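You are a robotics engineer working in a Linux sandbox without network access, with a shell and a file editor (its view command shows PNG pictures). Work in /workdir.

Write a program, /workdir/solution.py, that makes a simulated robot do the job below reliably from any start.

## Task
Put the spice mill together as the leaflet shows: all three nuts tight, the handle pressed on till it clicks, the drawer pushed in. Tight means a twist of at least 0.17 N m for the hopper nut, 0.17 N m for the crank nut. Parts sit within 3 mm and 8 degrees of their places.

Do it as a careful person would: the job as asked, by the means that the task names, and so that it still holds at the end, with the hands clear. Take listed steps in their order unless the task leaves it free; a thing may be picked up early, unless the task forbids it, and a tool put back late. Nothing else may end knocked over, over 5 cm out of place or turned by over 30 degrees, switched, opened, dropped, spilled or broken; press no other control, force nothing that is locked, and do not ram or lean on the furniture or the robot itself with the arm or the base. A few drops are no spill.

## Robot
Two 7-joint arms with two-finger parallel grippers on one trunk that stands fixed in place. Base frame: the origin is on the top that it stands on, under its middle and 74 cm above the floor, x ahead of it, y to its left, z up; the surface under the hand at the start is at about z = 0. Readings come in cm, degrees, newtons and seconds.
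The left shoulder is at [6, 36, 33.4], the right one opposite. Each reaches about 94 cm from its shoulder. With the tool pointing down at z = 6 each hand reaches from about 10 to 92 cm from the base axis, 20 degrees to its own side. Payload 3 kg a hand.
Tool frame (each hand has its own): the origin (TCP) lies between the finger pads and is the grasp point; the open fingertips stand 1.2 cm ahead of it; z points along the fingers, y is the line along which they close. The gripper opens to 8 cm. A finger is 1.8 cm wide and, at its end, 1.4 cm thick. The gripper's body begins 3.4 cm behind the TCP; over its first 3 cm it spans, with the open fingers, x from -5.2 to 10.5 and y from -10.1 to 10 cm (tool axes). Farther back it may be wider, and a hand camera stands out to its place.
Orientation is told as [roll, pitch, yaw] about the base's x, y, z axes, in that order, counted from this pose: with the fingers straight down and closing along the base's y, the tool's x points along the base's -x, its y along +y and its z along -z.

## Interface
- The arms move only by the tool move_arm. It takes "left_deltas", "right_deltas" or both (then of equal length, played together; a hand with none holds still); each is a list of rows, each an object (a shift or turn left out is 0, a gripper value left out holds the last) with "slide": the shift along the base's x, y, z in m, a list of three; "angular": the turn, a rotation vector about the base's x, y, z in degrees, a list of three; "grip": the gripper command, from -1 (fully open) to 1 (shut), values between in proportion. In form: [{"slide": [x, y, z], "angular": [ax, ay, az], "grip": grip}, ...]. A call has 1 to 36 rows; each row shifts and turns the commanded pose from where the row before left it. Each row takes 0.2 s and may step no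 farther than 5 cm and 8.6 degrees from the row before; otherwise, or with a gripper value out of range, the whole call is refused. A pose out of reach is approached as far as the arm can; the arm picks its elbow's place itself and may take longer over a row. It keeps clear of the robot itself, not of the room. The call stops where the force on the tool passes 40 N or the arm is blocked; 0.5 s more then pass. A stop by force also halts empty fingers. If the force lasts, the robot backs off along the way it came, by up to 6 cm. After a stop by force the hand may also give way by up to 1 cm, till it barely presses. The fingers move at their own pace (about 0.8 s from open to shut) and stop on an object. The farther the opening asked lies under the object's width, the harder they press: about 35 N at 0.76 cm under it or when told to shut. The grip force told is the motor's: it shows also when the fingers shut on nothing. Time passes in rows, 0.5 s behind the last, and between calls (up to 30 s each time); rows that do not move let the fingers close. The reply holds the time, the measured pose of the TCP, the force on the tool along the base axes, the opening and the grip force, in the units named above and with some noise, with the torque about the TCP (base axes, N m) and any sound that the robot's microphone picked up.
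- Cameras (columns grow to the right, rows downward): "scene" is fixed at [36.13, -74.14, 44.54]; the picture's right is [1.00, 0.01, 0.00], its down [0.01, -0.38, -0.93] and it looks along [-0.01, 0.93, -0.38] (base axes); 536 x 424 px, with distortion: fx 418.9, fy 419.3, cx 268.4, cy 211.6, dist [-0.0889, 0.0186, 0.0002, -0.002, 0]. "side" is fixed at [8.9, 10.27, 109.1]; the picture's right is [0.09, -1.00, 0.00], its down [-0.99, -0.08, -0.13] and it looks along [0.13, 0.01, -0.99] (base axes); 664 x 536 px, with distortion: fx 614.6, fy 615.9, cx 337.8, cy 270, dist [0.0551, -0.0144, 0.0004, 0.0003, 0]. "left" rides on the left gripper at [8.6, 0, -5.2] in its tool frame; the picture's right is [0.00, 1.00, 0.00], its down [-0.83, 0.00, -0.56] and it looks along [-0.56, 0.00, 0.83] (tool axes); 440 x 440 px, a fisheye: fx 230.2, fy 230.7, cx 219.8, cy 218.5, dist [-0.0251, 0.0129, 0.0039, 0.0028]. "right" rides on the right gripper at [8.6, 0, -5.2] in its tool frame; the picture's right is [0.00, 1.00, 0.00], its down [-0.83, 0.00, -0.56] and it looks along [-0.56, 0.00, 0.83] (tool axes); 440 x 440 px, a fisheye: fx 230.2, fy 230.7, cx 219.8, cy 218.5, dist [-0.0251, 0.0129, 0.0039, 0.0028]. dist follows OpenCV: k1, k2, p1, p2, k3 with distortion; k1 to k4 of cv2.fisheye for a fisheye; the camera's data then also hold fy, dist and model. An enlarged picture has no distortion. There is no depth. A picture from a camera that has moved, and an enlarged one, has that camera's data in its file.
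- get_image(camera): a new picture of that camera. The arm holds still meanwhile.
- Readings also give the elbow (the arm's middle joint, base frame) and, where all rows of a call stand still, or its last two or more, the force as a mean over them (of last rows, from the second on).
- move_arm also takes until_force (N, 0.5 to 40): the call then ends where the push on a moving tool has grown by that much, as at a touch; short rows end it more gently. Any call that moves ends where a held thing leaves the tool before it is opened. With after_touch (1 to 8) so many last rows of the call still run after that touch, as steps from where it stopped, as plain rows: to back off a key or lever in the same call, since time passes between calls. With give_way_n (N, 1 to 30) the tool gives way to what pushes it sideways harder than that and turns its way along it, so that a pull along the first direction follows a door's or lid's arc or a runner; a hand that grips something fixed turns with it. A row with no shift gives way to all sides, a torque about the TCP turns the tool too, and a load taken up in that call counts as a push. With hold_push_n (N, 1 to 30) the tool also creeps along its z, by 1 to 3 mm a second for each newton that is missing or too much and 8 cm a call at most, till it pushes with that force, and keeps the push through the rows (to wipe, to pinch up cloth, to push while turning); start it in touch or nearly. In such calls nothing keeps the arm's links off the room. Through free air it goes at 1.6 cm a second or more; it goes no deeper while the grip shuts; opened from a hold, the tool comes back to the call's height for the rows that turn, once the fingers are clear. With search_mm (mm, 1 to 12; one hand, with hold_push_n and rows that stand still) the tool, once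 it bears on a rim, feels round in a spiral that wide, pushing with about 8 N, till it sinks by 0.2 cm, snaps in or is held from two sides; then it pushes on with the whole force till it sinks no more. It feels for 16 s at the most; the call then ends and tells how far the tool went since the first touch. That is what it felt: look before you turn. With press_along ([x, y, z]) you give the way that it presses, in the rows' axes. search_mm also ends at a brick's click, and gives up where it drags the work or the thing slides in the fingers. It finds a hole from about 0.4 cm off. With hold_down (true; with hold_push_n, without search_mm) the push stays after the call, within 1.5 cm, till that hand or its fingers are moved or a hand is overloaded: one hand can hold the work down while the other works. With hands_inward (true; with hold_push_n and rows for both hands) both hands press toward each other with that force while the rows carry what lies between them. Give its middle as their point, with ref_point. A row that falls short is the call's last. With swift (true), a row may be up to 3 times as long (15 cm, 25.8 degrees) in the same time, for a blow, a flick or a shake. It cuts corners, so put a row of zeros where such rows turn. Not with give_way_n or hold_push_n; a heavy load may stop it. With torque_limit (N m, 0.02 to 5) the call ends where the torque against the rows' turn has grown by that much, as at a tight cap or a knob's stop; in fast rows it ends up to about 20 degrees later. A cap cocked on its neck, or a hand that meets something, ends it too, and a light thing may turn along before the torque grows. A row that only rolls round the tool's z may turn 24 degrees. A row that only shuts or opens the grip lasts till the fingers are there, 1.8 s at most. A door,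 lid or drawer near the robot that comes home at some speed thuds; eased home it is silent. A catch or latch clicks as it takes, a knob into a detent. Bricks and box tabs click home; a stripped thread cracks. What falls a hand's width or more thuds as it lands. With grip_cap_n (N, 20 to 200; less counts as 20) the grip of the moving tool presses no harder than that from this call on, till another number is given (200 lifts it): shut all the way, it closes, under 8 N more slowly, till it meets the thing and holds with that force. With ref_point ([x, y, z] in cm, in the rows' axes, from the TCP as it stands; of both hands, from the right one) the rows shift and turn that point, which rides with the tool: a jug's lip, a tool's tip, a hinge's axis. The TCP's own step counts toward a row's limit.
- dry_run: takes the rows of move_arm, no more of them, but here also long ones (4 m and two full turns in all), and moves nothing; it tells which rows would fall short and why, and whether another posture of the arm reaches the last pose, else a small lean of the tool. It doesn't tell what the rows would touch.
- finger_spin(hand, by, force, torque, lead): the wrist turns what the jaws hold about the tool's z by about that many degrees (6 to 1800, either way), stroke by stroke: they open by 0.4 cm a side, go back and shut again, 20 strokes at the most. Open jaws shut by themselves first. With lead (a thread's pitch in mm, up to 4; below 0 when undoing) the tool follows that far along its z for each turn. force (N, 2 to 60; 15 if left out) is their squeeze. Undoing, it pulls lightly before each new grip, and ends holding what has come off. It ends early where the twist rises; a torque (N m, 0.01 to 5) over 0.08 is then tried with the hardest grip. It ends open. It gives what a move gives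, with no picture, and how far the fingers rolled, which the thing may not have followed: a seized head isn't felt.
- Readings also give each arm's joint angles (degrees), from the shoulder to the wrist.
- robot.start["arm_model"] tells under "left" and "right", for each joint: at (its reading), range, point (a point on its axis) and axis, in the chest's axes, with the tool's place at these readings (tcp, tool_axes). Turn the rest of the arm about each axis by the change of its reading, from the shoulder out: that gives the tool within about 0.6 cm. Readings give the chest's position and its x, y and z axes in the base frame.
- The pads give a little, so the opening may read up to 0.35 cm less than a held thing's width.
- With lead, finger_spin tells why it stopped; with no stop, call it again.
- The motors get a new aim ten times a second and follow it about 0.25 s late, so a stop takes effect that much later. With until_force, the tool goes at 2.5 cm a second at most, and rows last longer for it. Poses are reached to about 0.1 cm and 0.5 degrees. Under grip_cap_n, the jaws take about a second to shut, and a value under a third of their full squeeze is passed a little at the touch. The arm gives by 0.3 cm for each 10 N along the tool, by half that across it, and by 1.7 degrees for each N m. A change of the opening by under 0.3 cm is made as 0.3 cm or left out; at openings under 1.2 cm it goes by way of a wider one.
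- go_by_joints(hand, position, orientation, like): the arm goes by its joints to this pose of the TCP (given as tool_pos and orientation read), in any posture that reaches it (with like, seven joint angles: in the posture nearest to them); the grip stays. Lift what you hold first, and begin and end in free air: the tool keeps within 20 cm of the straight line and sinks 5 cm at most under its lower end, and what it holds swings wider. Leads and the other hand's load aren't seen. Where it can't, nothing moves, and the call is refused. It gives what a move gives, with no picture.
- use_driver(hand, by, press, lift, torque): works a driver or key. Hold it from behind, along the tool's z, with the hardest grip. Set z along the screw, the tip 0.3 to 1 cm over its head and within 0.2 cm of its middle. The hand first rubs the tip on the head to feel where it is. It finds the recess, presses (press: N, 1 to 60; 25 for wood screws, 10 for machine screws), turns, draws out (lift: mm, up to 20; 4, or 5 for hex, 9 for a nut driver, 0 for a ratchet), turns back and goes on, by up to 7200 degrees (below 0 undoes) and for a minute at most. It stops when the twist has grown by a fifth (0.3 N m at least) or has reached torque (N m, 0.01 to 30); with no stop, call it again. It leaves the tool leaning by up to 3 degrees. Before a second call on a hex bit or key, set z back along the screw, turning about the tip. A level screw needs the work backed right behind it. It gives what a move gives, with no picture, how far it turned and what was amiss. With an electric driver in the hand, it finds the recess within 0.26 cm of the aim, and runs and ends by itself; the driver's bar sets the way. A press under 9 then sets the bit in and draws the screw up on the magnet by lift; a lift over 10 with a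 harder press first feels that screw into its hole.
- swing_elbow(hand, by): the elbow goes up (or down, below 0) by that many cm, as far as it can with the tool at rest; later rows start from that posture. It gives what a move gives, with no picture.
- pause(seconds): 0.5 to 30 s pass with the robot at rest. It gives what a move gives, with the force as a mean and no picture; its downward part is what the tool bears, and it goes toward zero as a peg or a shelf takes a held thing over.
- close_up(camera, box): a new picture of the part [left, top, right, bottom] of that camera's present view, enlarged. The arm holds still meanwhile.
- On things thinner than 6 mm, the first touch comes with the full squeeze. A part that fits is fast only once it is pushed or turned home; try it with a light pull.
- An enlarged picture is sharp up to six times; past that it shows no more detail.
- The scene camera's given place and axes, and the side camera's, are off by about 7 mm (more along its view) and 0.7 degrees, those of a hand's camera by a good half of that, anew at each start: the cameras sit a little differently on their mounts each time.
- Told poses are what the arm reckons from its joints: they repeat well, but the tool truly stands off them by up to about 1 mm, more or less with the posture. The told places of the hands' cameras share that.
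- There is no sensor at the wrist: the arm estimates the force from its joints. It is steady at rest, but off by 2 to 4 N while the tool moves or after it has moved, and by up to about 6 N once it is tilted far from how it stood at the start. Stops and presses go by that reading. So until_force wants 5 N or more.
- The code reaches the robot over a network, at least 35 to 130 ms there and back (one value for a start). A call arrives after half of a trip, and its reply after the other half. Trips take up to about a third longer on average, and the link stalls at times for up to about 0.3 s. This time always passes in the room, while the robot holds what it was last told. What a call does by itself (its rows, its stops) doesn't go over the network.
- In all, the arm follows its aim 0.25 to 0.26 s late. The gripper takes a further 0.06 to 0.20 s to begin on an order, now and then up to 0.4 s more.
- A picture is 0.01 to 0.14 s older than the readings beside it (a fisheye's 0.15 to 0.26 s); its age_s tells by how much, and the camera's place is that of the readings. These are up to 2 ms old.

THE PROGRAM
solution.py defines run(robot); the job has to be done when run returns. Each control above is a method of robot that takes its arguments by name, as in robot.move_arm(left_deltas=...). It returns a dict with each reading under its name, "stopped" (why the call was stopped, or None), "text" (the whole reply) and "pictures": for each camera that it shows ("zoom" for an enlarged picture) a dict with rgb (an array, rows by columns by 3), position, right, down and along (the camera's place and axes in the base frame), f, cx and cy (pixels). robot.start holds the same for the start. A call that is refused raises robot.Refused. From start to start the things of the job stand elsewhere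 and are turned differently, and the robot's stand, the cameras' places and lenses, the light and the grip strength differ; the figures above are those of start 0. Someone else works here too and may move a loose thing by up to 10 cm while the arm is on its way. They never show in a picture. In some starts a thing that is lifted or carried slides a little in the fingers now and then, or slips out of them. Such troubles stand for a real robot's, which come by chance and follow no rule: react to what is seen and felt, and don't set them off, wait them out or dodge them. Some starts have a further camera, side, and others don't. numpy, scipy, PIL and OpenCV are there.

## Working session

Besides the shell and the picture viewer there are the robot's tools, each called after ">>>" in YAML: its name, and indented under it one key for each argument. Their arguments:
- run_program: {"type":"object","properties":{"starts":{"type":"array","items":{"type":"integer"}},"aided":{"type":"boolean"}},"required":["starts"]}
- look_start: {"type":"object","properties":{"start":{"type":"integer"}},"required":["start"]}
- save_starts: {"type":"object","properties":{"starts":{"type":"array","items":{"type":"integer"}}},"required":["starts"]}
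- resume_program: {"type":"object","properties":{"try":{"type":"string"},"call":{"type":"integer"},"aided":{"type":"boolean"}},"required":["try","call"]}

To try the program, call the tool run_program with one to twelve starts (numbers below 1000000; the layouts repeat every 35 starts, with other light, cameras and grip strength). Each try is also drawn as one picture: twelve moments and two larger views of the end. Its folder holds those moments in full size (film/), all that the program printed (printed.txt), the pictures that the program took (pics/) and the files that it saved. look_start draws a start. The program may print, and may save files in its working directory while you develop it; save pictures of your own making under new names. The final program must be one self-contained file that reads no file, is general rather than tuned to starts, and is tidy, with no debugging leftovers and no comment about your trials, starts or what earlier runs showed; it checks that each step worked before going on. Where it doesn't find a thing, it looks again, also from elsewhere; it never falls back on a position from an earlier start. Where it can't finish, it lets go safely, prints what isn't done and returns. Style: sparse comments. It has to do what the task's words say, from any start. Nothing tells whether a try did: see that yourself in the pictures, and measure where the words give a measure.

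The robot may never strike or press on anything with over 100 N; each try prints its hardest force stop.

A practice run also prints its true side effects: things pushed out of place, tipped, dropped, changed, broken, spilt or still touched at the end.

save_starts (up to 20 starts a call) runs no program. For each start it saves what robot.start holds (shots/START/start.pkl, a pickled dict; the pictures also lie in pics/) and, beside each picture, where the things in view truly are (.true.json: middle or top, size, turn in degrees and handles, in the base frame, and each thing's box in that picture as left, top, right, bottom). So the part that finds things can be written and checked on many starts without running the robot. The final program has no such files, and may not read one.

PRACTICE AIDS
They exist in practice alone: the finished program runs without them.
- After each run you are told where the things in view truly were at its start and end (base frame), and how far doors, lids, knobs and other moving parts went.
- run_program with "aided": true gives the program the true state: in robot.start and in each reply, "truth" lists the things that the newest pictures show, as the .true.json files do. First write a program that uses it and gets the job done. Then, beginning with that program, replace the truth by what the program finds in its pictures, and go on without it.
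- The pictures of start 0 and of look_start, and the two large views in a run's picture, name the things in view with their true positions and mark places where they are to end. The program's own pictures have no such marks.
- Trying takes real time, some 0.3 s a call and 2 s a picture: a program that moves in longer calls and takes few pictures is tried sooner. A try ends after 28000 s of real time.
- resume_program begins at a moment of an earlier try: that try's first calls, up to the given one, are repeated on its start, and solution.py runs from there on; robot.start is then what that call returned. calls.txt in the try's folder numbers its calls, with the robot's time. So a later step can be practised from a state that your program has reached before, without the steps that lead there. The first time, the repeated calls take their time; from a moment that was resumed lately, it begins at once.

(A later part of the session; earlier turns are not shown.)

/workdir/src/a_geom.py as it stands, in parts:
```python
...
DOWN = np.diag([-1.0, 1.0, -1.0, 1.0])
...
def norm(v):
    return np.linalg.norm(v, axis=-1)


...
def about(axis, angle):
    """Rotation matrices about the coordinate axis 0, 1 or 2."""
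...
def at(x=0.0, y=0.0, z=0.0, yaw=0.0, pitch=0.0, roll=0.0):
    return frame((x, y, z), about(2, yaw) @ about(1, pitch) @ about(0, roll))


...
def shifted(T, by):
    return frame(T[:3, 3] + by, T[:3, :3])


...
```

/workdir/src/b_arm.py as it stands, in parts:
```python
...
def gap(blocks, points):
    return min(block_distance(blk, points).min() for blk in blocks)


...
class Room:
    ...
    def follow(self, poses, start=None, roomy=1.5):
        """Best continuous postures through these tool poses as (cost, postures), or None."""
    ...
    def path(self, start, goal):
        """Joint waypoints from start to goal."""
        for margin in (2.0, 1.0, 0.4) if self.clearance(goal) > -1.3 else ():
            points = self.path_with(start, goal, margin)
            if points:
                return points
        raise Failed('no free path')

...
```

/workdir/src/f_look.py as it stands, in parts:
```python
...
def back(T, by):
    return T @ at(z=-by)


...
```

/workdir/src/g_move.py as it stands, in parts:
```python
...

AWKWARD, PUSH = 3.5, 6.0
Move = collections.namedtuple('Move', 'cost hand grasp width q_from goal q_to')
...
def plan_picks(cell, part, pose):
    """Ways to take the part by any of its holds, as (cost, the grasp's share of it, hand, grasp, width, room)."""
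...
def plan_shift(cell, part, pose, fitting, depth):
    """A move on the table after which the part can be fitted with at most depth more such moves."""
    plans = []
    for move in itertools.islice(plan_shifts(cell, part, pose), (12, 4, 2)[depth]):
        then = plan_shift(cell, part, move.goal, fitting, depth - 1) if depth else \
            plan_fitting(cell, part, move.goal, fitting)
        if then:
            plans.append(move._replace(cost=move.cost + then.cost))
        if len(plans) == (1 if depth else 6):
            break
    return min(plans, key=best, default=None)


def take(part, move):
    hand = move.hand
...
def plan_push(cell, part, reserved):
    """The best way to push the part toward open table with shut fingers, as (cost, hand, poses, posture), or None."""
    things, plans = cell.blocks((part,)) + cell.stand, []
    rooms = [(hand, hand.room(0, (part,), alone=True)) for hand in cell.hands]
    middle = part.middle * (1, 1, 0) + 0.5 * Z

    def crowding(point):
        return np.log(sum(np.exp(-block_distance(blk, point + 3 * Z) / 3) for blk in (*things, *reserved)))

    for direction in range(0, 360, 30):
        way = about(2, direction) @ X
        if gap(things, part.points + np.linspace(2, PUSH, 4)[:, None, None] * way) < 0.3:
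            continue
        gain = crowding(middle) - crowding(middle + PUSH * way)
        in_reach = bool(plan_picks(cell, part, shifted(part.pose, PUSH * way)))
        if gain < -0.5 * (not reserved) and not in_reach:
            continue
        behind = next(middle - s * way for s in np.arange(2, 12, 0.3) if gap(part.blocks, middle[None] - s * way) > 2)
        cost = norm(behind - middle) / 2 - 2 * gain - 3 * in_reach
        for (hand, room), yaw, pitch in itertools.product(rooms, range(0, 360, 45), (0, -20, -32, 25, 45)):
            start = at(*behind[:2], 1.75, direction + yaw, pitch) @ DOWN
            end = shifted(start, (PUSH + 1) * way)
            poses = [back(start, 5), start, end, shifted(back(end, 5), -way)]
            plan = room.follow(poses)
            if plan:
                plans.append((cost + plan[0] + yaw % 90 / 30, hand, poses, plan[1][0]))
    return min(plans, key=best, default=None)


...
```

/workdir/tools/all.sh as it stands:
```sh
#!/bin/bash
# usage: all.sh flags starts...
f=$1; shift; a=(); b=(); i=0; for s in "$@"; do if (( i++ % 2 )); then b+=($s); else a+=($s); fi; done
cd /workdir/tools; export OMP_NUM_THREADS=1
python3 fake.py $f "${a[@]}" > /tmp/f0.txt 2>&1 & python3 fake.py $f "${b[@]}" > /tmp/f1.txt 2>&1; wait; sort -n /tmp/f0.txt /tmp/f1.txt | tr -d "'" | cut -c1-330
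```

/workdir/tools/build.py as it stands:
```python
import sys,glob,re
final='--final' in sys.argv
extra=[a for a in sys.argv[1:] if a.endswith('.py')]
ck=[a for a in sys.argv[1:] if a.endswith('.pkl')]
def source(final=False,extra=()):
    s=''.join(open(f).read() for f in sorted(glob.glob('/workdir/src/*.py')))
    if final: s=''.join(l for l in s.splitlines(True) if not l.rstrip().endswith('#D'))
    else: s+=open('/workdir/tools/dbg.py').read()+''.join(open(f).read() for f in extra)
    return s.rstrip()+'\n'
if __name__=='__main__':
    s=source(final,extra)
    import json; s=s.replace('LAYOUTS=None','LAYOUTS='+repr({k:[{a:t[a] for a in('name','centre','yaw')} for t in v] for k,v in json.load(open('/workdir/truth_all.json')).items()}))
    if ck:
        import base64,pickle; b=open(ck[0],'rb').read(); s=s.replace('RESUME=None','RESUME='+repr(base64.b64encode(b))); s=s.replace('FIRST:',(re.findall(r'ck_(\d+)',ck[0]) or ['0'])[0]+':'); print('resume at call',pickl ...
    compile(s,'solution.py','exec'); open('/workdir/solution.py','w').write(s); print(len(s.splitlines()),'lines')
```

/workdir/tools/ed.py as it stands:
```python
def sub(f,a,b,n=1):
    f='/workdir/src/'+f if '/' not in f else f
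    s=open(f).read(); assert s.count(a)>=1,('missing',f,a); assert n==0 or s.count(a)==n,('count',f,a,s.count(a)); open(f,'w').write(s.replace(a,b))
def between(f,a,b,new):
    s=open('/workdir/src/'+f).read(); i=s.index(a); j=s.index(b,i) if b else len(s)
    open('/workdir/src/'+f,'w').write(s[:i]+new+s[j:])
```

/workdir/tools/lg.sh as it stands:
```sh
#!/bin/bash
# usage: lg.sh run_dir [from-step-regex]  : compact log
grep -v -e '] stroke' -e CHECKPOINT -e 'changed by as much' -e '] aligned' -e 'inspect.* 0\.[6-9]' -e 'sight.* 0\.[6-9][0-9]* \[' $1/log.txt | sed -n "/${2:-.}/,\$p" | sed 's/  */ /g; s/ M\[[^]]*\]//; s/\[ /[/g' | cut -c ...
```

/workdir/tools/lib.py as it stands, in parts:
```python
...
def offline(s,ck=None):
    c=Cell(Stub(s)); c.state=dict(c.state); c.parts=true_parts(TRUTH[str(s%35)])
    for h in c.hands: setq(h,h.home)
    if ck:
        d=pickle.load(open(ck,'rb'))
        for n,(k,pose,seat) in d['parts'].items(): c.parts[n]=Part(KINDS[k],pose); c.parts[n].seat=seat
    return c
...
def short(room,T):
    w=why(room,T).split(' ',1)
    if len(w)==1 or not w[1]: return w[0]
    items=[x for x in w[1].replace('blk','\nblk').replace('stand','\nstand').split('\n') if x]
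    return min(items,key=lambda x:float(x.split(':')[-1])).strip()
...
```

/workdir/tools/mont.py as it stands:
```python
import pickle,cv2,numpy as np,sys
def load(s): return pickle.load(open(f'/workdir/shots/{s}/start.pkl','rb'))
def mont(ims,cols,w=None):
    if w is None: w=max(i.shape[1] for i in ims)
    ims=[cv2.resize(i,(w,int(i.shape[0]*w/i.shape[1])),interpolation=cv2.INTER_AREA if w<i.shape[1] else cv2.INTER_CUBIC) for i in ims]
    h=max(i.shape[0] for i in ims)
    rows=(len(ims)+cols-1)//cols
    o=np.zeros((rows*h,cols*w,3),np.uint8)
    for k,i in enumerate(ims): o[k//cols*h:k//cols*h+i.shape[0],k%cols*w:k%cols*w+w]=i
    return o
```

>>> look_start:
  start: 11

```text
time_s: 0.0
left_tool_pos: [54.82, 11.38, 29.22]
left_orientation: [0.0, 0.0, 0.0]
left_force: [0.0, 0.0, 0.0]
left_moment: [0.0, 0.0, 0.0]
left_width: 7.99
left_grip_force: 0.1
left_joint angles: [20.6, 2.2, 6.2, 122.0, -0.3, 55.8, 26.9]
left_elbow: [14.5, 31.81, 64.7]
right_tool_pos: [46.25, -23.59, 29.11]
right_orientation: [0.0, 0.1, 0.0]
right_force: [0.0, 0.0, 0.0]
right_moment: [0.0, 0.0, 0.0]
right_width: 7.99
right_grip_force: 0.0
right_joint angles: [49.5, -22.1, -31.5, 145.0, -13.9, 55.0, 28.1]
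right_elbow: [5.79, -42.89, 65.3]
chest position: [-0.0, -0.0, 33.39]
chest axes: [[1.0, -0.0004, 0.0], [0.0004, 1.0, 0.0], [0.0, 0.0, 1.0]]
head pan, tilt: [4.4, 63.9]
pictures: runs/047_start11/pics/000_scene.png, runs/047_start11/pics/000_right.png, runs/047_start11/pics/000_left.png, runs/047_start11/pics/000_side.png
```

View /workdir/runs/047_start11/pics/000_side.png

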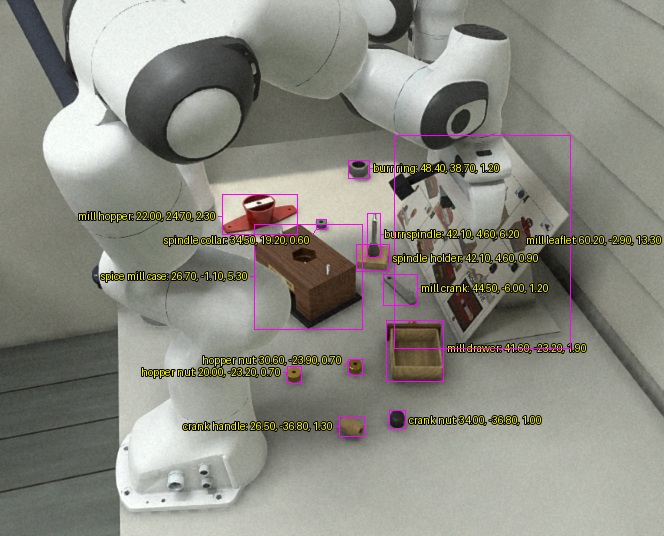

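```bash
cd /workdir/tools; cat > t_a.py <<'EOF'
from lib import *
import time
c=offline(11); t=time.time()
p=part=c.parts['crank']; c.parts['drawer'].pose=at(40,-45)
middle = part.middle * (1, 1, 0) + 0.5 * Z
rooms = [(hand, hand.room(0, (part,), alone=True)) for hand in c.hands]
for direction in (180,210,240):
    way=about(2,direction)@X
    behind = next(middle - s * way for s in np.arange(2, 12, 0.3) if gap(part.blocks, middle[None] - s * way) > 2)
    print(direction,behind)
    for (hand, room), yaw, pitch in itertools.product(rooms[1:], range(0, 360, 45), (0, -20, -32, 25, 45)):
            start = at(*behind[:2], 1.75, direction + yaw, pitch) @ DOWN
            end = shifted(start, (PUSH + 1) * way)
            poses = [back(start, 5), start, end, shifted(back(end, 5), -way)]
            w=[short(room,T) for T in poses]
            if sum(x.startswith('ok') for x in w)>=2: print(hand.name,yaw,pitch,w, bool(room.follow(poses)))
EOF
OMP_NUM_THREADS=1 timeout 500 python3 t_a.py
```

```text
180 [47.70309017 -6.00951057  0.5       ]
right 45 0 ['ok0.3', 'blk[21.5 15.8  1.4]:link6#46:-2.2', 'blk[8.7 5.5 4.3]:link6#22:-0.5', 'ok2.3'] False
right 45 -20 ['blk[21.5 15.8  1.4]:link6#51:-2.8', 'blk[21.5 15.8  1.4]:link6#38:-3.3', 'ok0.7', 'ok0.5'] False
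right 45 25 ['ok2.5', 'blk[21.5 15.8  1.4]:link6#46:-1.1', 'blk[8.7 5.5 4.3]:link6#22:-2.8', 'ok0.2'] False
right 135 0 ['ok0.5', 'blk[21.5 15.8  1.4]:link6#42:-2.0', 'blk[8.7 5.5 4.3]:link6#50:-0.1', 'ok3.0'] False
right 135 25 ['blk[21.5 15.8  1.4]:link6#38:-2.6', 'blk[21.5 15.8  1.4]:link6#38:-3.5', 'ok2.5', 'ok2.6'] False
right 180 0 ['ok3.0', 'ok0.5', 'blk[8.7 5.5 4.3]:link6#50:-1.8', 'blk[0.4 0.4 0.9]:link6#38:-0.4'] False
right 225 0 ['ok0.3', 'blk[21.5 15.8  1.4]:link6#39:-2.2', 'blk[8.7 5.5 4.3]:link6#27:-0.5', 'ok2.3'] False
right 225 -20 ['ok2.1', 'blk[21.5 15.8  1.4]:link6#39:-1.3', 'blk[8.7 5.5 4.3]:link6#27:-2.5', 'ok0.5'] False
right 315 0 ['ok0.5', 'blk[21.5 15.8  1.4]:link6#43:-2.0', 'ok0.2', 'ok3.0'] False
right 315 -20 ['blk[21.5 15.8  1.4]:link6#50:-2.9', 'blk[21.5 15.8  1.4]:link6#28:-3.2', 'ok1.7', 'ok2.1'] False
210 [47.27437146 -4.40951057  0.5       ]
right 0 0 ['blk[0.4 0.4 0.9]:link6#28:-0.6', 'blk[21.5 15.8  1.4]:link6#51:-2.1', 'ok1.0', 'ok3.7'] False
right 0 -20 ['blk[21.5 15.8  1.4]:link6#50:-2.3', 'blk[21.5 15.8  1.4]:link6#38:-1.7', 'ok0.0', 'ok0.4'] False
right 0 25 ['ok2.1', 'ok0.2', 'blk[8.7 5.5 4.3]:link6#22:-2.5', 'ok0.3'] False
right 90 0 ['blk[21.5 15.8  1.4]:link6#42:-0.3', 'blk[21.5 15.8  1.4]:link6#38:-2.7', 'ok0.8', 'ok3.0'] False
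right 90 25 ['blk[21.5 15.8  1.4]:link6#38:-2.6', 'blk[21.5 15.8  1.4]:link6#38:-3.5', 'ok1.3', 'ok1.8'] False
right 135 0 ['ok3.5', 'ok1.0', 'blk[8.7 5.5 4.3]:link6#50:-1.8', 'ok1.8'] False
right 135 25 ['blk[21.5 15.8  1.4]:link6#47:-1.2', 'blk[21.5 15.8  1.4]:link6#47:-1.7', 'ok1.5', 'ok3.3'] False
right 180 0 ['blk[0.4 0.4 0.9]:link6#38:-0.6', 'blk[0.5 0.5 4.5]:link6#38:-0.8', 'ok1.0', 'ok3.7'] False
right 180 -20 ['ok1.4', 'blk[0.5 0.5 4.5]:link6#38:-0.1', 'blk[8.7 5.5 4.3]:link6#27:-1.8', 'ok0.9'] False
right 180 -32 ['ok2.1', 'ok0.5', 'blk[8.7 5.5 4.3]:link6#27:-3.3', 'blk[8.7 5.5 4.3]:link6#37:-0.4'] False
right 270 0 ['blk[21.5 15.8  1.4]:link6#43:-0.3', 'blk[21.5 15.8  1.4]:link6#28:-2.7', 'ok0.8', 'ok3.0'] False
right 270 -20 ['blk[21.5 15.8  1.4]:link6#43:-2.1', 'blk[21.5 15.8  1.4]:link6#28:-3.6', 'ok1.5', 'ok2.3'] False
right 270 -32 ['blk[21.5 15.8  1.4]:link6#28:-3.4', 'blk[21.5 15.8  1.4]:link6#22:-4.1', 'ok0.9', 'ok1.1'] False
right 315 0 ['blk[21.5 15.8  1.4]:link6#50:-0.4', 'blk[21.5 15.8  1.4]:link6#50:-2.9', 'ok0.5', 'ok1.8'] False
240 [46.55309017 -2.45880641  0.5       ]
right 0 0 ['ok0.3', 'blk[21.5 15.8  1.4]:link6#46:-2.2', 'blk[8.7 5.5 4.3]:link6#22:-1.0', 'ok1.7'] False
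right 0 25 ['ok1.7', 'blk[21.5 15.8  1.4]:link6#38:-1.5', 'blk[8.7 5.5 4.3]:link6#28:-2.8', 'ok0.2'] False
right 45 0 ['blk[21.5 15.8  1.4]:link6#38:-0.3', 'blk[21.5 15.8  1.4]:link6#38:-2.8', 'ok0.2', 'ok1.8'] False
right 90 0 ['ok2.3', 'ok0.6', 'blk[8.7 5.5 4.3]:link6#50:-1.1', 'ok3.3'] False
right 90 -20 ['ok0.2', 'ok0.3', 'blk[8.7 5.5 4.3]:link6#50:-2.1', 'blk[8.7 5.5 4.3]:link6#50:-0.7'] False
right 90 25 ['blk[21.5 15.8  1.4]:link6#27:-0.8', 'blk[21.5 15.8  1.4]:link6#27:-1.5', 'ok1.4', 'ok1.7'] False
right 135 0 ['blk[0.4 0.4 0.9]:link6#38:-0.1', 'blk[0.5 0.5 4.5]:link6#27:-1.3', 'ok1.2', 'ok1.6'] False
right 135 -20 ['blk[0.4 0.4 0.9]:link6#38:-1.5', 'blk[0.5 0.5 4.5]:link6#27:-3.2', 'ok0.9', 'ok0.3'] False
right 135 25 ['blk[21.5 15.8  1.4]:link6#47:-0.5', 'blk[21.5 15.8  1.4]:link6#47:-1.0', 'ok1.7', 'ok2.0'] False
right 180 0 ['ok0.3', 'blk[21.5 15.8  1.4]:link6#39:-2.2', 'blk[8.7 5.5 4.3]:link6#27:-1.0', 'ok1.7'] False
right 180 -20 ['ok1.5', 'blk[21.5 15.8  1.4]:link6#39:-1.6', 'blk[8.7 5.5 4.3]:link6#38:-2.4', 'ok0.5'] False
right 225 0 ['blk[21.5 15.8  1.4]:link6#28:-0.3', 'blk[21.5 15.8  1.4]:link6#28:-2.8', 'ok0.2', 'ok2.2'] False
right 270 0 ['ok0.9', 'blk[21.5 15.8  1.4]:link6#50:-1.6', 'ok1.3', 'ok3.4'] False
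right 270 25 ['blk[0.4 0.4 0.9]:link6#23:-0.8', 'blk[0.4 0.4 0.9]:link6#20:-0.6', 'ok0.3', 'ok0.1'] False
right 315 0 ['blk[0.4 0.4 0.9]:link6#28:-0.1', 'blk[21.5 15.8  1.4]:link6#51:-2.2', 'ok0.7', 'ok1.6'] False
right 315 25 ['blk[0.4 0.4 0.9]:link6#28:-0.7', 'blk[0.5 0.5 4.5]:link6#22:-2.7', 'ok0.2', 'ok1.7'] False
```

```bash
cd /workdir; cat > /tmp/e.py <<'EOF'
import sys; sys.path.insert(0,'/workdir/tools')
from ed import *
between('g_move.py', "    for direction in range(0, 360, 30):\n        way = about(2, direction) @ X", "    return min(plans, key=best, default=None)\n\n\ndef push_out", """    for direction, length in itertools.product(range(0, 360, 30), (6, 4)):
        way = about(2, direction) @ X
        if gap(things, part.points + np.linspace(2, length, 4)[:, None, None] * way) < 0.3:
            continue
        gain = crowding(middle) - crowding(middle + length * way)
        in_reach = bool(plan_picks(cell, part, shifted(part.pose, length * way)))
        if gain < -0.5 * (not reserved) and not in_reach:
            continue
        behind = next(middle - s * way for s in np.arange(2, 12, 0.3) if gap(part.blocks, middle[None] - s * way) > 2)
        cost = norm(behind - middle) / 2 - 2 * gain - 3 * in_reach - length / 2
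        for (hand, room), yaw, pitch in itertools.product(rooms, range(0, 360, 45), (0, -20, -32, 25, 45)):
            start = at(*behind[:2], 1.75, direction + yaw, pitch) @ DOWN
            end = shifted(start, (length + 1) * way)
            poses = [back(start, 5), start, end, shifted(back(end, 5), -way)]
            plan = room.follow(poses)
            if plan:
                plans.append((cost + plan[0] + yaw % 90 / 30, hand, poses, plan[1][0]))
""")
sub('g_move.py',"AWKWARD, PUSH = 3.5, 6.0","AWKWARD = 3.5")
EOF
python3 /tmp/e.py; grep -n PUSH src/*.py; python3 tools/build.py; cd tools; time OMP_NUM_THREADS=1 timeout 550 python3 fake.py -v 11 | cut -c1-600
```

```text
2541 lines
   STEP room round the case
   shift drawer right 0.2 [ 40.05 -28.99   2.65] ypr[-15.   0.   0.] [ 50.84 -42.36   0.  ] ypr[120.   0.   0.]
   push crank right [46.55 -2.46  1.75] ypr[-30.   0.   0.] [44.05 -6.79  1.75] ypr[-30.   0.   0.]
   shift crank right 0.57 [41.78 -7.86  1.54] ypr[-72.  10.   0.] [ 36.89 -28.2    0.  ] ypr[-30.   0.   0.]
   STEP spindle in its bearing
   fit plan spindle left 0.43 1.0 [-0.06  0.1   7.98] ypr[120.  20.   0.]
   STEP burr ring in its pocket
   fit plan burr ring left 1.64 4.2 [ 0.   -0.25  2.6 ] ypr[-90.  45.   0.]
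   STEP hopper on the case
   fit plan hopper right 2.04 1.8 [-0.12 -0.    4.63] ypr[180.  20.   0.]
   STEP first hopper nut tight
   fit plan hopper nut left 1.56 2.4 [0.  0.  1.4] ypr[120.   0.   0.]
   STEP second hopper nut tight
   fit plan hopper nut left 1.08 2.4 [0.  0.  1.4] ypr[160.   0.   0.]
   STEP collar on the spindle
   fit plan collar left 1.27 2.35 [0.06 0.1  1.64] ypr[60. 20.  0.]
   STEP crank on the square
   fit plan crank right 0.92 1.78 [1.6 0.  1.4] ypr[180.   0.   0.]
   STEP crank nut tight
   fit plan crank nut left 2.21 2.4 [0.  0.  1.4] ypr[-40.   0.   0.]
   stop left [37.65 -2.15 14.1 ] ypr[-135.  -60.    0.] [  43.   20.  -17.  126.   62.   80. -148.] 45 [32.7  -7.1  16.85] ypr[45.  0.  0.]
   STEP crank along the case
   STEP handle pressed on
   shift handle right 3.11 [ 26.18 -36.91   1.7 ] ypr[19. 36.  0.] [37.74 18.    1.48] ypr[  0.  86. 180.]
   fit plan handle right 2.31 2.6 [-0.35  0.    2.3 ] ypr[180.  90.   0.]
   STEP crank still along the case
   STEP drawer pushed in
   shift drawer right 4.33 [ 42.83 -46.98   2.65] ypr[120.   0.   0.] [32.   25.28  0.  ] ypr[180.   0.   0.]
   shift drawer left 1.95 [32.12 16.03  2.63] ypr[ 0. 20.  0.] [46.36 40.84  0.  ] ypr[-150.    0.    0.]
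   fit plan drawer left 1.62 1.74 [ 0.   -2.05  1.7 ] ypr[90.  0.  0.]
   closed 0.5291412446479126  [ 0.   -9.74  3.36] ypr[-90.  43.   0.]
11 ok ["room([[27,-1],[33,-7]],['crank','drawer'])", 'shift:drawer', "room([[27,-1],[33,-7]],['crank'])", 'push:crank', "room([[27,-1],[33,-7]],['crank'])", 'shift:crank', 'room([[27,-1],[33,-7]],[])', 'slow:case:114', 'shift:handle', 'shift:drawer', 'shift:drawer']  155s 4420deg
real	2m35.998s
user	2m33.103s
sys	0m1.820s
```

```bash
cd /workdir; python3 tools/build.py; (timeout 3000 tools/all.sh -x $(seq 0 34) > /tmp/all.txt 2>&1 &)
```

```text
2541 lines
```

>>> run_program:
  starts: [0,4,16,2,11,23]
  aided: true

```text
start 0: the program ran to its end; ended at 1238 s after 970 calls; force stops 0; side effects: none; picture: runs/048_start0/film.png
truly, at the start (base frame, cm): spice mill case middle [34.4, 10.7, 5.3], turned -88.0 degrees; burr spindle middle [41.6, 27.1, 6.2], turned -83.0 degrees; burr ring middle [16.7, 17.1, 1.2], turned -110.0 degrees; mill hopper middle [22.7, 42.0, 2.3], turned 69.0 degrees; spindle collar middle [47.8, 11.7, 0.6], turned -104.0 degrees; mill crank middle [46.0, -20.5, 1.2], turned -106.0 degrees; mill drawer middle [40.5, -8.6, 1.9], turned -89.0 degrees; hopper nut middle [20.6, -10.0, 0.7], turned -23.0 degrees; hopper nut middle [46.5, 0.2, 0.7], turned -53.0 degrees; crank nut middle [8.8, -17.2, 1.0], turned -4.0 degrees; crank handle middle [24.1, -18.5, 1.3], turned 155.0 degrees; mill leaflet middle [62.6, -0.7, 13.3], turned -86.0 degrees; spindle holder middle [41.6, 27.1, 0.9], turned -83.0 degrees
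truly, at the end (base frame, cm): spice mill case middle [34.2, 10.7, 5.3], turned -88.0 degrees; burr spindle middle [34.2, 10.6, 10.8], turned -97.0 degrees; burr ring middle [34.2, 10.7, 8.2], turned -28.0 degrees; mill hopper middle [34.2, 10.6, 10.9], turned 92.0 degrees; spindle collar middle [34.2, 10.5, 13.7], turned -136.0 degrees; mill crank middle [34.3, 6.9, 15.5], turned -89.0 degrees; mill drawer middle [32.0, 10.5, 2.9], turned -88.0 degrees; hopper nut middle [34.4, 3.5, 9.7], turned -102.0 degrees; hopper nut middle [33.9, 17.9, 9.7], turned -169.0 degrees; crank nut middle [34.2, 10.5, 16.1], turned 164.0 degrees; crank handle middle [34.4, 3.3, 16.8], turned -95.0 degrees
the spice mill is together

start 4: the program ran to its end; ended at 1576 s after 1192 calls; force stops 0; side effects: none; picture: runs/048_start4/film.png
truly, at the start (base frame, cm): spice mill case middle [36.2, 0.4, 5.3], turned -88.0 degrees; burr spindle middle [47.8, 12.7, 6.2], turned -89.0 degrees; burr ring middle [34.9, 26.4, 1.2], turned 90.0 degrees; mill hopper middle [23.3, 22.1, 2.3], turned 88.0 degrees; spindle collar middle [47.1, 30.4, 0.6], turned 138.0 degrees; mill crank middle [43.6, -21.3, 1.2], turned -109.0 degrees; mill drawer middle [15.8, -0.7, 1.9], turned -110.0 degrees; hopper nut middle [47.7, -5.4, 0.7], turned -115.0 degrees; hopper nut middle [17.9, -13.7, 0.7], turned -33.0 degrees; crank nut middle [34.5, -30.5, 1.0], turned 136.0 degrees; crank handle middle [33.3, -13.0, 1.3], turned 85.0 degrees; mill leaflet middle [61.6, -13.5, 13.3], turned -93.0 degrees; spindle holder middle [47.8, 12.7, 0.9], turned -89.0 degrees
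truly, at the end (base frame, cm): spice mill case middle [36.1, 0.4, 5.3], turned -88.0 degrees; burr spindle middle [36.0, 0.3, 10.8], turned 178.0 degrees; burr ring middle [36.0, 0.4, 8.2], turned 33.0 degrees; mill hopper middle [36.0, 0.3, 10.9], turned 93.0 degrees; spindle collar middle [36.0, 0.3, 13.7], turned 93.0 degrees; mill crank middle [36.3, -3.3, 15.5], turned -85.0 degrees; mill drawer middle [33.9, 0.4, 2.9], turned -88.0 degrees; hopper nut middle [35.8, 7.6, 9.8], turned 85.0 degrees; hopper nut middle [36.4, -6.8, 9.8], turned -3.0 degrees; crank nut middle [36.0, 0.3, 16.1], turned -117.0 degrees; crank handle middle [36.6, -6.9, 16.8], turned -117.0 degrees
trying again: the hopper nut slipped out of the fingers
trying again: the fingers do not get to the hopper nut
trying again: the fingers do not get to the hopper nut
trying again: the fingers do not get to the hopper nut
trying again: the fingers do not get to the hopper nut
trying again: the fingers do not get to the hopper nut
trying again: the left hand did not get there: out of reach
the spice mill is together

start 16: the program ran to its end; ended at 1458 s after 1087 calls; force stops 3, the hardest at 40 N; side effects: none; picture: runs/048_start16/film.png
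truly, at the start (base frame, cm): spice mill case middle [21.3, -10.1, 5.3], turned 91.0 degrees; burr spindle middle [43.3, -4.8, 6.2], turned -66.0 degrees; burr ring middle [37.6, 15.7, 1.2], turned 46.0 degrees; mill hopper middle [11.6, 15.6, 2.3], turned 179.0 degrees; spindle collar middle [30.5, 21.7, 0.6], turned -172.0 degrees; mill crank middle [25.9, -42.7, 1.2], turned -98.0 degrees; mill drawer middle [39.4, -41.8, 1.9], turned 51.0 degrees; hopper nut middle [22.9, -33.3, 0.7], turned -45.0 degrees; hopper nut middle [37.3, -16.3, 0.7], turned 98.0 degrees; crank nut middle [16.8, -36.1, 1.0], turned -15.0 degrees; crank handle middle [28.7, -54.0, 1.3], turned -119.0 degrees; mill leaflet middle [63.6, -8.1, 13.3], turned -92.0 degrees; spindle holder middle [43.3, -4.8, 0.9], turned -66.0 degrees
truly, at the end (base frame, cm): spice mill case middle [29.1, -17.4, 5.3], turned 91.0 degrees; burr spindle middle [29.0, -17.4, 10.8], turned 84.0 degrees; burr ring middle [29.0, -17.4, 8.2], turned 31.0 degrees; mill hopper middle [29.0, -17.4, 10.9], turned -89.0 degrees; spindle collar middle [29.0, -17.4, 13.7], turned 118.0 degrees; mill crank middle [29.0, -13.7, 15.5], turned 90.0 degrees; mill drawer middle [31.2, -17.4, 2.9], turned 91.0 degrees; hopper nut middle [29.1, -24.6, 9.8], turned -58.0 degrees; hopper nut middle [29.0, -10.2, 9.8], turned 94.0 degrees; crank nut middle [29.0, -17.3, 16.1], turned 58.0 degrees; crank handle middle [29.0, -10.1, 16.8], turned 62.0 degrees
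trying again: the hopper nut slipped out of the fingers
the spice mill is together

start 2: the program ran to its end; ended at 1928 s after 1398 calls; force stops 0; side effects: none; picture: runs/048_start2/film.png
truly, at the start (base frame, cm): spice mill case middle [39.3, 19.1, 5.3], turned 117.0 degrees; burr spindle middle [42.1, 38.2, 6.2], turned -129.0 degrees; burr ring middle [44.4, 56.5, 1.2], turned 96.0 degrees; mill hopper middle [18.3, 45.0, 2.3], turned 179.0 degrees; spindle collar middle [24.2, 55.7, 0.6], turned -68.0 degrees; mill crank middle [20.7, -32.0, 1.2], turned -78.0 degrees; mill drawer middle [23.3, -3.7, 1.9], turned -96.0 degrees; hopper nut middle [7.5, -12.2, 0.7], turned 105.0 degrees; hopper nut middle [25.6, 12.1, 0.7], turned 161.0 degrees; crank nut middle [34.5, 4.6, 1.0], turned 166.0 degrees; crank handle middle [32.8, -15.2, 1.3], turned -138.0 degrees; mill leaflet middle [62.4, 5.0, 13.3], turned -87.0 degrees; spindle holder middle [42.1, 38.2, 0.9], turned -129.0 degrees
truly, at the end (base frame, cm): spice mill case middle [27.0, 17.3, 5.3], turned 118.0 degrees; burr spindle middle [27.0, 17.3, 10.8], turned 112.0 degrees; burr ring middle [27.0, 17.3, 8.2], turned 59.0 degrees; mill hopper middle [27.1, 17.3, 10.9], turned 118.0 degrees; spindle collar middle [27.0, 17.3, 13.7], turned 145.0 degrees; mill crank middle [25.3, 20.5, 15.5], turned 118.0 degrees; mill drawer middle [28.9, 18.2, 2.9], turned 118.0 degrees; hopper nut middle [23.6, 23.6, 9.8], turned -101.0 degrees; hopper nut middle [30.4, 10.9, 9.8], turned 117.0 degrees; crank nut middle [27.0, 17.3, 16.1], turned 160.0 degrees; crank handle middle [23.7, 23.7, 16.8], turned 46.0 degrees
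trying again: the crank is not where it was
trying again: the drawer does not go in
trying again: the drawer is not seen well in the fingers
trying again: the drawer does not go in
the spice mill is together

start 11: the program ran to its end; ended at 1480 s after 1122 calls; force stops 12, the hardest at 40 N; side effects: none; picture: runs/048_start11/film.png
truly, at the start (base frame, cm): spice mill case middle [26.7, -1.1, 5.3], turned -65.0 degrees; burr spindle middle [42.1, 4.6, 6.2], turned -112.0 degrees; burr ring middle [48.4, 38.7, 1.2], turned 135.0 degrees; mill hopper middle [22.0, 24.7, 2.3], turned -165.0 degrees; spindle collar middle [34.5, 19.2, 0.6], turned -85.0 degrees; mill crank middle [44.5, -6.0, 1.2], turned -72.0 degrees; mill drawer middle [41.6, -23.2, 1.9], turned 165.0 degrees; hopper nut middle [30.6, -23.9, 0.7], turned 6.0 degrees; hopper nut middle [20.0, -23.2, 0.7], turned 82.0 degrees; crank nut middle [34.0, -36.8, 1.0], turned -74.0 degrees; crank handle middle [26.5, -36.8, 1.3], turned -161.0 degrees; mill leaflet middle [60.2, -2.9, 13.3], turned -91.0 degrees; spindle holder middle [42.1, 4.6, 0.9], turned -112.0 degrees
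truly, at the end (base frame, cm): spice mill case middle [31.8, -6.7, 5.3], turned -65.0 degrees; burr spindle middle [31.8, -6.6, 10.8], turned 107.0 degrees; burr ring middle [31.8, -6.6, 8.2], turned 55.0 degrees; mill hopper middle [31.8, -6.6, 10.9], turned 115.0 degrees; spindle collar middle [31.8, -6.6, 13.7], turned -113.0 degrees; mill crank middle [33.4, -9.9, 15.5], turned -65.0 degrees; mill drawer middle [29.9, -7.6, 2.9], turned -65.0 degrees; hopper nut middle [34.9, -13.2, 9.7], turned -83.0 degrees; hopper nut middle [28.8, -0.1, 9.8], turned 136.0 degrees; crank nut middle [31.8, -6.7, 16.1], turned -32.0 degrees; crank handle middle [34.9, -13.2, 16.8], turned -52.0 degrees
trying again: the drawer is not where it was
the spice mill is together

start 23: the program ran to its end; ended at 1408 s after 1105 calls; force stops 0; side effects: none; picture: runs/048_start23/film.png
truly, at the start (base frame, cm): spice mill case middle [40.1, -14.2, 5.3], turned -84.0 degrees; burr spindle middle [34.2, 10.4, 6.2], turned -100.0 degrees; burr ring middle [41.9, 19.2, 1.2], turned 68.0 degrees; mill hopper middle [13.9, 2.2, 2.3], turned 79.0 degrees; spindle collar middle [48.8, 6.8, 0.6], turned -68.0 degrees; mill crank middle [23.4, -16.9, 1.2], turned 144.0 degrees; mill drawer middle [37.9, -34.6, 1.9], turned -84.0 degrees; hopper nut middle [48.0, -28.9, 0.7], turned -31.0 degrees; hopper nut middle [26.8, -5.6, 0.7], turned 106.0 degrees; crank nut middle [16.6, -30.3, 1.0], turned -168.0 degrees; crank handle middle [27.3, -50.6, 1.3], turned -158.0 degrees; mill leaflet middle [61.5, -19.9, 13.3], turned -90.0 degrees; spindle holder middle [34.2, 10.4, 0.9], turned -100.0 degrees
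truly, at the end (base frame, cm): spice mill case middle [40.1, -14.1, 5.3], turned -83.0 degrees; burr spindle middle [40.2, -14.1, 10.8], turned -94.0 degrees; burr ring middle [40.1, -14.1, 8.2], turned 97.0 degrees; mill hopper middle [40.2, -14.1, 10.9], turned 97.0 degrees; spindle collar middle [40.2, -14.1, 13.7], turned 147.0 degrees; mill crank middle [40.5, -17.7, 15.5], turned -85.0 degrees; mill drawer middle [38.0, -14.4, 2.9], turned -83.0 degrees; hopper nut middle [39.3, -6.9, 9.7], turned -97.0 degrees; hopper nut middle [41.0, -21.2, 9.7], turned -7.0 degrees; crank nut middle [40.2, -14.1, 16.1], turned -11.0 degrees; crank handle middle [40.9, -21.3, 16.8], turned -58.0 degrees
trying again: the collar does not go in
trying again: the collar does not go in
trying again: the crank nut slipped out of the fingers
the spice mill is together
```

```bash
cd /workdir; mkdir -p bak; cp -r src bak/src_048; cat /tmp/all.txt; tools/lg.sh runs/048_start4 'STEP first hopper' | grep -v -e showing -e 'found case' -e twists | sed -n '1,70p'
```

```text
0 ok [shift:burr ring, shift:collar, slow:collar:26]  52s 3332deg
1 ok ["room([[23,8],[31,-0]],[drawer])", shift:drawer, room([[23,8],[31,-0]],[]), shift:crank, shift:handle, slow:handle:40]  115s 3825deg
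2 ok ["room([[39,19],[27,19],[27,17]],[hoppernut])", shift:hopper nut, room([[39,19],[27,19],[27,17]],[]), slow:case:100, shift:hopper, shift:hopper nut, slow:hopper nut:41, push:crank, shift:crank, slow:crank:100]  289s 3535deg
3 ok ["room([[19,3],[27,5]],[handle,hoppernut])", shift:handle, "room([[19,3],[27,5]],[hoppernut])", shift:hopper nut, room([[19,3],[27,5]],[]), slow:case:102, shift:hopper, shift:crank, slow:crank nut:25]  180s 4011deg
4 ok [shift:hopper nut, shift:crank, shift:handle, shift:drawer]  76s 3456deg
5 ok [shift:handle]  41s 2944deg
6 ok [shift:hopper nut, shift:hopper nut, shift:crank, shift:drawer]  51s 3740deg
7 ok [shift:burr ring, shift:handle, shift:drawer]  74s 3194deg
8 ok [shift:hopper nut, shift:crank, shift:handle]  54s 2917deg
9 ok [shift:hopper nut, shift:handle]  36s 3222deg
10 ok [shift:crank, shift:crank nut, slow:crank nut:41, shift:handle]  83s 3228deg
11 ok ["room([[27,-1],[33,-7]],[crank,drawer])", shift:drawer, "room([[27,-1],[33,-7]],[crank])", push:crank, "room([[27,-1],[33,-7]],[crank])", shift:crank, room([[27,-1],[33,-7]],[]), slow:case:183, shift:handle, shift:drawer, shift:drawer]  232s 4420deg
12 ok ["room([[40,-2],[32,-0]],[hoppernut])", shift:hopper nut, room([[40,-2],[32,-0]],[]), slow:case:26, shift:hopper nut, shift:crank, shift:handle]  67s 2954deg
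13 ok [shift:hopper nut]  47s 3101deg
14 ok [shift:hopper nut, shift:crank, shift:drawer]  59s 3524deg
15 ok ["room([[42,4],[30,4]],[crank])", shift:crank, room([[42,4],[30,4]],[])]  40s 2877deg
16 ok ["room([[21,-10],[27,-18]],[hoppernut])", shift:hopper nut, room([[21,-10],[27,-18]],[]), shift:hopper nut, shift:crank, shift:crank nut, shift:handle]  74s 3403deg
17 ok [room([[39,8],[33,6]],[])]  32s 2933deg
18 ok [shift:crank nut]  27s 3235deg
19 ok [shift:handle]  25s 3020deg
20 ok [shift:crank]  38s 3100deg
21 ok [shift:crank, shift:handle]  38s 3653deg
22 ok [shift:handle, shift:drawer]  33s 3049deg
23 ok [shift:hopper, shift:hopper nut, shift:crank nut, slow:crank nut:27, shift:handle, slow:handle:29]  89s 2837deg
24 ok ["room([[38,7],[28,7]],[burrring,drawer,hopper])", shift:burr ring, "room([[38,7],[28,7]],[drawer,hopper])", shift:drawer, "room([[38,7],[28,7]],[hopper])", shift:hopper, room([[38,7],[28,7]],[]), slow:case:62, shift:handle]  115s 3342deg
25 ok ["room([[39,10],[27,10]],[cranknut,hoppernut])", shift:crank nut, "room([[39,10],[27,10]],[hoppernut])", shift:hopper nut, room([[39,10],[27,10]],[]), slow:case:50]  76s 2865deg
26 ok [shift:burr ring, shift:hopper, slow:hopper:28, shift:hopper nut, shift:collar]  88s 3696deg
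27 ok [shift:burr ring, shift:crank, shift:handle]  75s 3182deg
28 ok ["room([[38,-0],[36,-0]],[hoppernut])", shift:hopper nut, room([[38,-0],[36,-0]],[]), shift:burr ring, shift:hopper nut]  75s 3323deg
29 ok ["room([[17,18],[33,6]],[hoppernut,drawer])", shift:hopper nut, "room([[17,18],[33,6]],[drawer])", shift:drawer, room([[17,18],[33,6]],[]), slow:case:66, shift:crank nut]  107s 3621deg
30 ok ["room([[19,15],[27,9]],[hoppernut,drawer])", shift:hopper nut, "room([[19,15],[27,9]],[drawer])", shift:drawer, room([[19,15],[27,9]],[]), slow:case:36, shift:crank]  67s 3933deg
31 ok [shift:hopper nut, shift:crank, shift:handle, shift:drawer]  60s 3519deg
32 ok [shift:drawer]  26s 3451deg
33 ok [shift:handle]  27s 3075deg
34 ok ["room([[40,1],[38,-9]],[hoppernut])", shift:hopper nut, room([[40,1],[38,-9]],[]), shift:crank nut, shift:handle, shift:drawer]  68s 3504deg
[200s #193] STEP first hopper nut tight
[200s #193] fit plan hopper nut left 1.62 2.4 [-0. 0. 1.4] ypr[0. 0. 0.]
[214s #204] gripped pos[17.97, -13.68, 1.38] o[0.0, 0.0, -1.4] F[0.1, -1.4, 3.0] w2.44 g26.1
[231s #224] lowered [-0.01 0.02 0.07] pos[36.48, -6.82, 11.1] o[-0.1, -0.3, 51.6] F[-0.8, 0.0, 3.1] w2.44 g26.4
[234s #228] offset hopper nut 0.78 [0.07 0. 0.57] ypr[0. 0.1 0.2]
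[234s #229] TRUE hopper nut rel [7.21 0.05 10.4 ] yaw 108 tilt 0 [9.7, 11.0]
[423s #352] offset hopper nut 0.78 [0.02 0. 0.03] ypr[-0.4 -0.5 0. ]
[423s #353] TRUE hopper nut rel [7.2 -0.05 9.7 ] yaw 85 tilt 0 [9.1, 10.4]
[425s #354] STEP second hopper nut tight
[425s #354] shift hopper nut left 3.43 [47.92 -5.32 1.64] ypr[-17.6 20. 0. ] [36. 22. 0.] ypr[0. 0. 0.]
[450s #369] gripped pos[47.93, -5.37, 1.62] o[0.0, 20.4, -17.6] F[-0.5, -2.3, 0.2] w2.41 g26.5
[451s #370] move_arm says ['stopped in row 4 (left hand): the held thing left the tool; the commanded pose is now the measured one']
[451s #370] WIDTH 2.41 0.0
[451s #370] FAILED the hopper nut slipped out of the fingers
[458s #380] found hopper nut 0.76 0.71 True [1. 0.94 1. ] RIGHT off 1.3 turned 0 [49. -5.]
[458s #380] shift crank right 0.55 [42.79 -23.44 1.4 ] ypr[69.9 0. 0. ] [32.2 29.11 0. ] ypr[-60. 0. 0.]
[490s #391] gripped pos[42.88, -23.42, 1.41] o[0.0, 0.1, 70.5] F[0.6, -1.4, 0.3] w1.75 g25.5
[502s #400] put pos[35.13, 24.04, 1.45] o[-0.3, -2.4, 120.0] F[-0.1, -1.4, 1.7] w1.75 g25.7
[504s #402] squeeze 0.4
[504s #402] shift hopper nut right 3.22 [49.03 -5.38 1.54] ypr[-1.3 10. 0. ] [40. -42. 0.] ypr[-30. 0. 0.]
[543s #410] FAILED the fingers do not get to the hopper nut
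[557s #424] found hopper nut 0.73 0.71 True [1. 0.96 1. ] RIGHT off 1.2 turned 0 [49. -5.]
[557s #424] shift hopper nut left 3.97 [48.99 -5.36 1.54] ypr[19.6 10. 0. ] [24. -24. 0.] ypr[-30. 0. 0.]
[573s #430] FAILED the fingers do not get to the hopper nut
[583s #442] found hopper nut 0.75 0.72 True [1. 0.95 1. ] RIGHT off 1.2 turned 0 [49. -5.]
[583s #442] shift hopper nut left 4.42 [48.99 -5.39 1.54] ypr[-19.8 10. 0. ] [24. -24. 0.] ypr[0. 0. 0.]
[599s #448] FAILED the fingers do not get to the hopper nut
[607s #458] found hopper nut 0.73 0.74 True [1. 0.96 1. ] RIGHT off 1.3 turned 0 [49. -5.]
[607s #458] shift hopper nut right 5.23 [49.03 -5.36 1.54] ypr[21.9 10. 0. ] [40. -42. 0.] ypr[-30. 0. 0.]
[629s #467] FAILED the fingers do not get to the hopper nut
[640s #479] found hopper nut 0.68 0.73 True [1. 0.95 1. ] RIGHT off 1.2 turned 0 [49. -5.]
[640s #479] shift hopper nut right 5.25 [48.98 -5.32 1.54] ypr[-22.7 10. 0. ] [40. -42. 0.] ypr[-30. 0. 0.]
[656s #485] FAILED the fingers do not get to the hopper nut
[669s #498] found hopper nut 0.73 0.71 True [1. 0.92 1. ] RIGHT off 1.2 turned 0 [49. -5.]
[669s #498] shift hopper nut left 5.94 [48.99 -5.37 1.54] ypr[21. 10. 0.] [24. -24. 0.] ypr[-30. 0. 0.]
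[690s #510] gripped pos[49.03, -5.44, 1.93] o[-0.1, 11.2, 20.9] F[-5.5, -1.3, 37.6] w2.41 g26.1
[691s #511] FAILED the left hand did not get there: out of reach
[719s #538] lowered [0.01 -0.01 -0.02] pos[35.91, 7.44, 11.62] o[-0.2, 10.8, -108.2] F[-1.5, -1.3, 2.5] w2.38 g25.9
[723s #542] offset hopper nut 0.82 [0.05 0.02 0.5 ] ypr[0.2 0.2 0. ]
[723s #543] TRUE hopper nut rel [-7.21 -0.05 10.4 ] yaw -166 tilt 0 [9.7, 11.0]
[964s #720] offset hopper nut 0.73 [-0.08 -0.03 0. ] ypr[-0.3 0.3 -0.2]
[964s #721] TRUE hopper nut rel [-7.21 -0.05 9.8 ] yaw 173 tilt 0 [9.1, 10.4]
[966s #722] STEP collar on the spindle
[966s #722] fit plan collar left 1.24 2.35 [0.11 -0.04 1.64] ypr[-20. 20. 0.]
[982s #737] gripped pos[47.3, 30.4, 1.63] o[0.1, 19.6, -17.9] F[-1.1, -1.7, -0.2] w2.15 g25.5
[1002s #759] lowered [0.06 -0.03 1.85] pos[36.26, 0.13, 16.48] o[-0.3, 18.8, -48.0] F[0.7, -0.7, 2.7] w2.15 g26.1
[1008s #760] move_arm says ['the left tool went since the first touch: [-0.08, 0.17, 0.02]', 'stopped in row 5 (left hand): it sank and bears again, or is held from two sides; the commanded 
[1008s #760] felt [-0.06 0.16 0.14] pos[36.14, 0.32, 14.77] o[-0.5, 18.1, -48.7] F[-0.4, -2.5, 0.3] w2.15 g26.3
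[1011s #764] offset collar 0.87 [0.04 0.03 0.13] ypr[-0.2 0.1 -0.1]
[1011s #765] TRUE spindle collar rel [0.1 -0. 13.7] yaw -164 tilt 0 [13.1, 14.2]
[1013s #766] STEP crank on the square
[1014s #769] square 0.5 8.4
[1014s #769] fit plan crank right 2.76 1.78 [1.6 0. 1.4] ypr[180. 0. 0.]
[1030s #782] gripped pos[32.97, 27.78, 1.41] o[-0.1, 0.0, 120.1] F[0.0, -2.2, 0.1] w1.75 g26.0
[1047s #800] lowered [0.05 -0.03 0.04] pos[37.58, 0.57, 15.66] o[0.0, -0.8, -169.1] F[0.1, -1.8, 0.9] w1.75 g25.8
[1050s #803] TRUE mill crank rel [-0.47 3.62 14.9 ] yaw 99 tilt 11 [12.9, 17.0]
[1058s #809] crank 0.78 [0.13 0.06 0.03] ypr[99. 10.3 -0.4]
[1060s #810] STEP crank nut tight
[1060s #810] fit plan crank nut left 1.79 2.4 [0. 0. 1.4] ypr[-40. 0. 0.]
[1073s #823] gripped pos[34.72, -30.54, 1.43] o[0.0, -0.1, -37.5] F[0.1, -1.8, 0.3] w2.41 g26.0
[1088s #840] lowered [0.03 0.01 -0.04] pos[36.15, 0.33, 17.13] o[-0.1, -0.1, -7.9] F[2.5, -0.6, 4.2] w2.41 g25.6
[1092s #844] offset crank nut 0.81 [0.06 -0.03 0.58] ypr[-0.5 0.5 0.6]
[1092s #845] TRUE crank nut rel [0. 0. 16.7] yaw -106 tilt 0 [15.7, 17.7]
[1095s #848] crank 0.59 [0.02 0.11 -0.05] ypr[99.5 10.3 -0.3]
[1095s #848] stop right [41.13 -4.56 14.1 ] ypr[135. -60. 0.] [17. 20. 1. 124. 51. 80. -148.] 45 [36.18 0.39 16.84] ypr[-30. 0. 0.]
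[1340s #1004] offset crank nut 0.78 [0.04 -0.07 -0.04] ypr[0.8 0.3 0.6]
[1340s #1005] TRUE crank nut rel [0. 0. 16.1] yaw 34 tilt 0 [15.1, 17.1]
[1343s #1007] STEP crank along the case
[1350s #1013] crank 0.6 [0.08 -0.04 -0.02] ypr[66.4 -0.1 0.7]
[1350s #1014] TRUE burr spindle rel [0. 0. 10.8] yaw -31 tilt 0 [5.4, 16.2]
```

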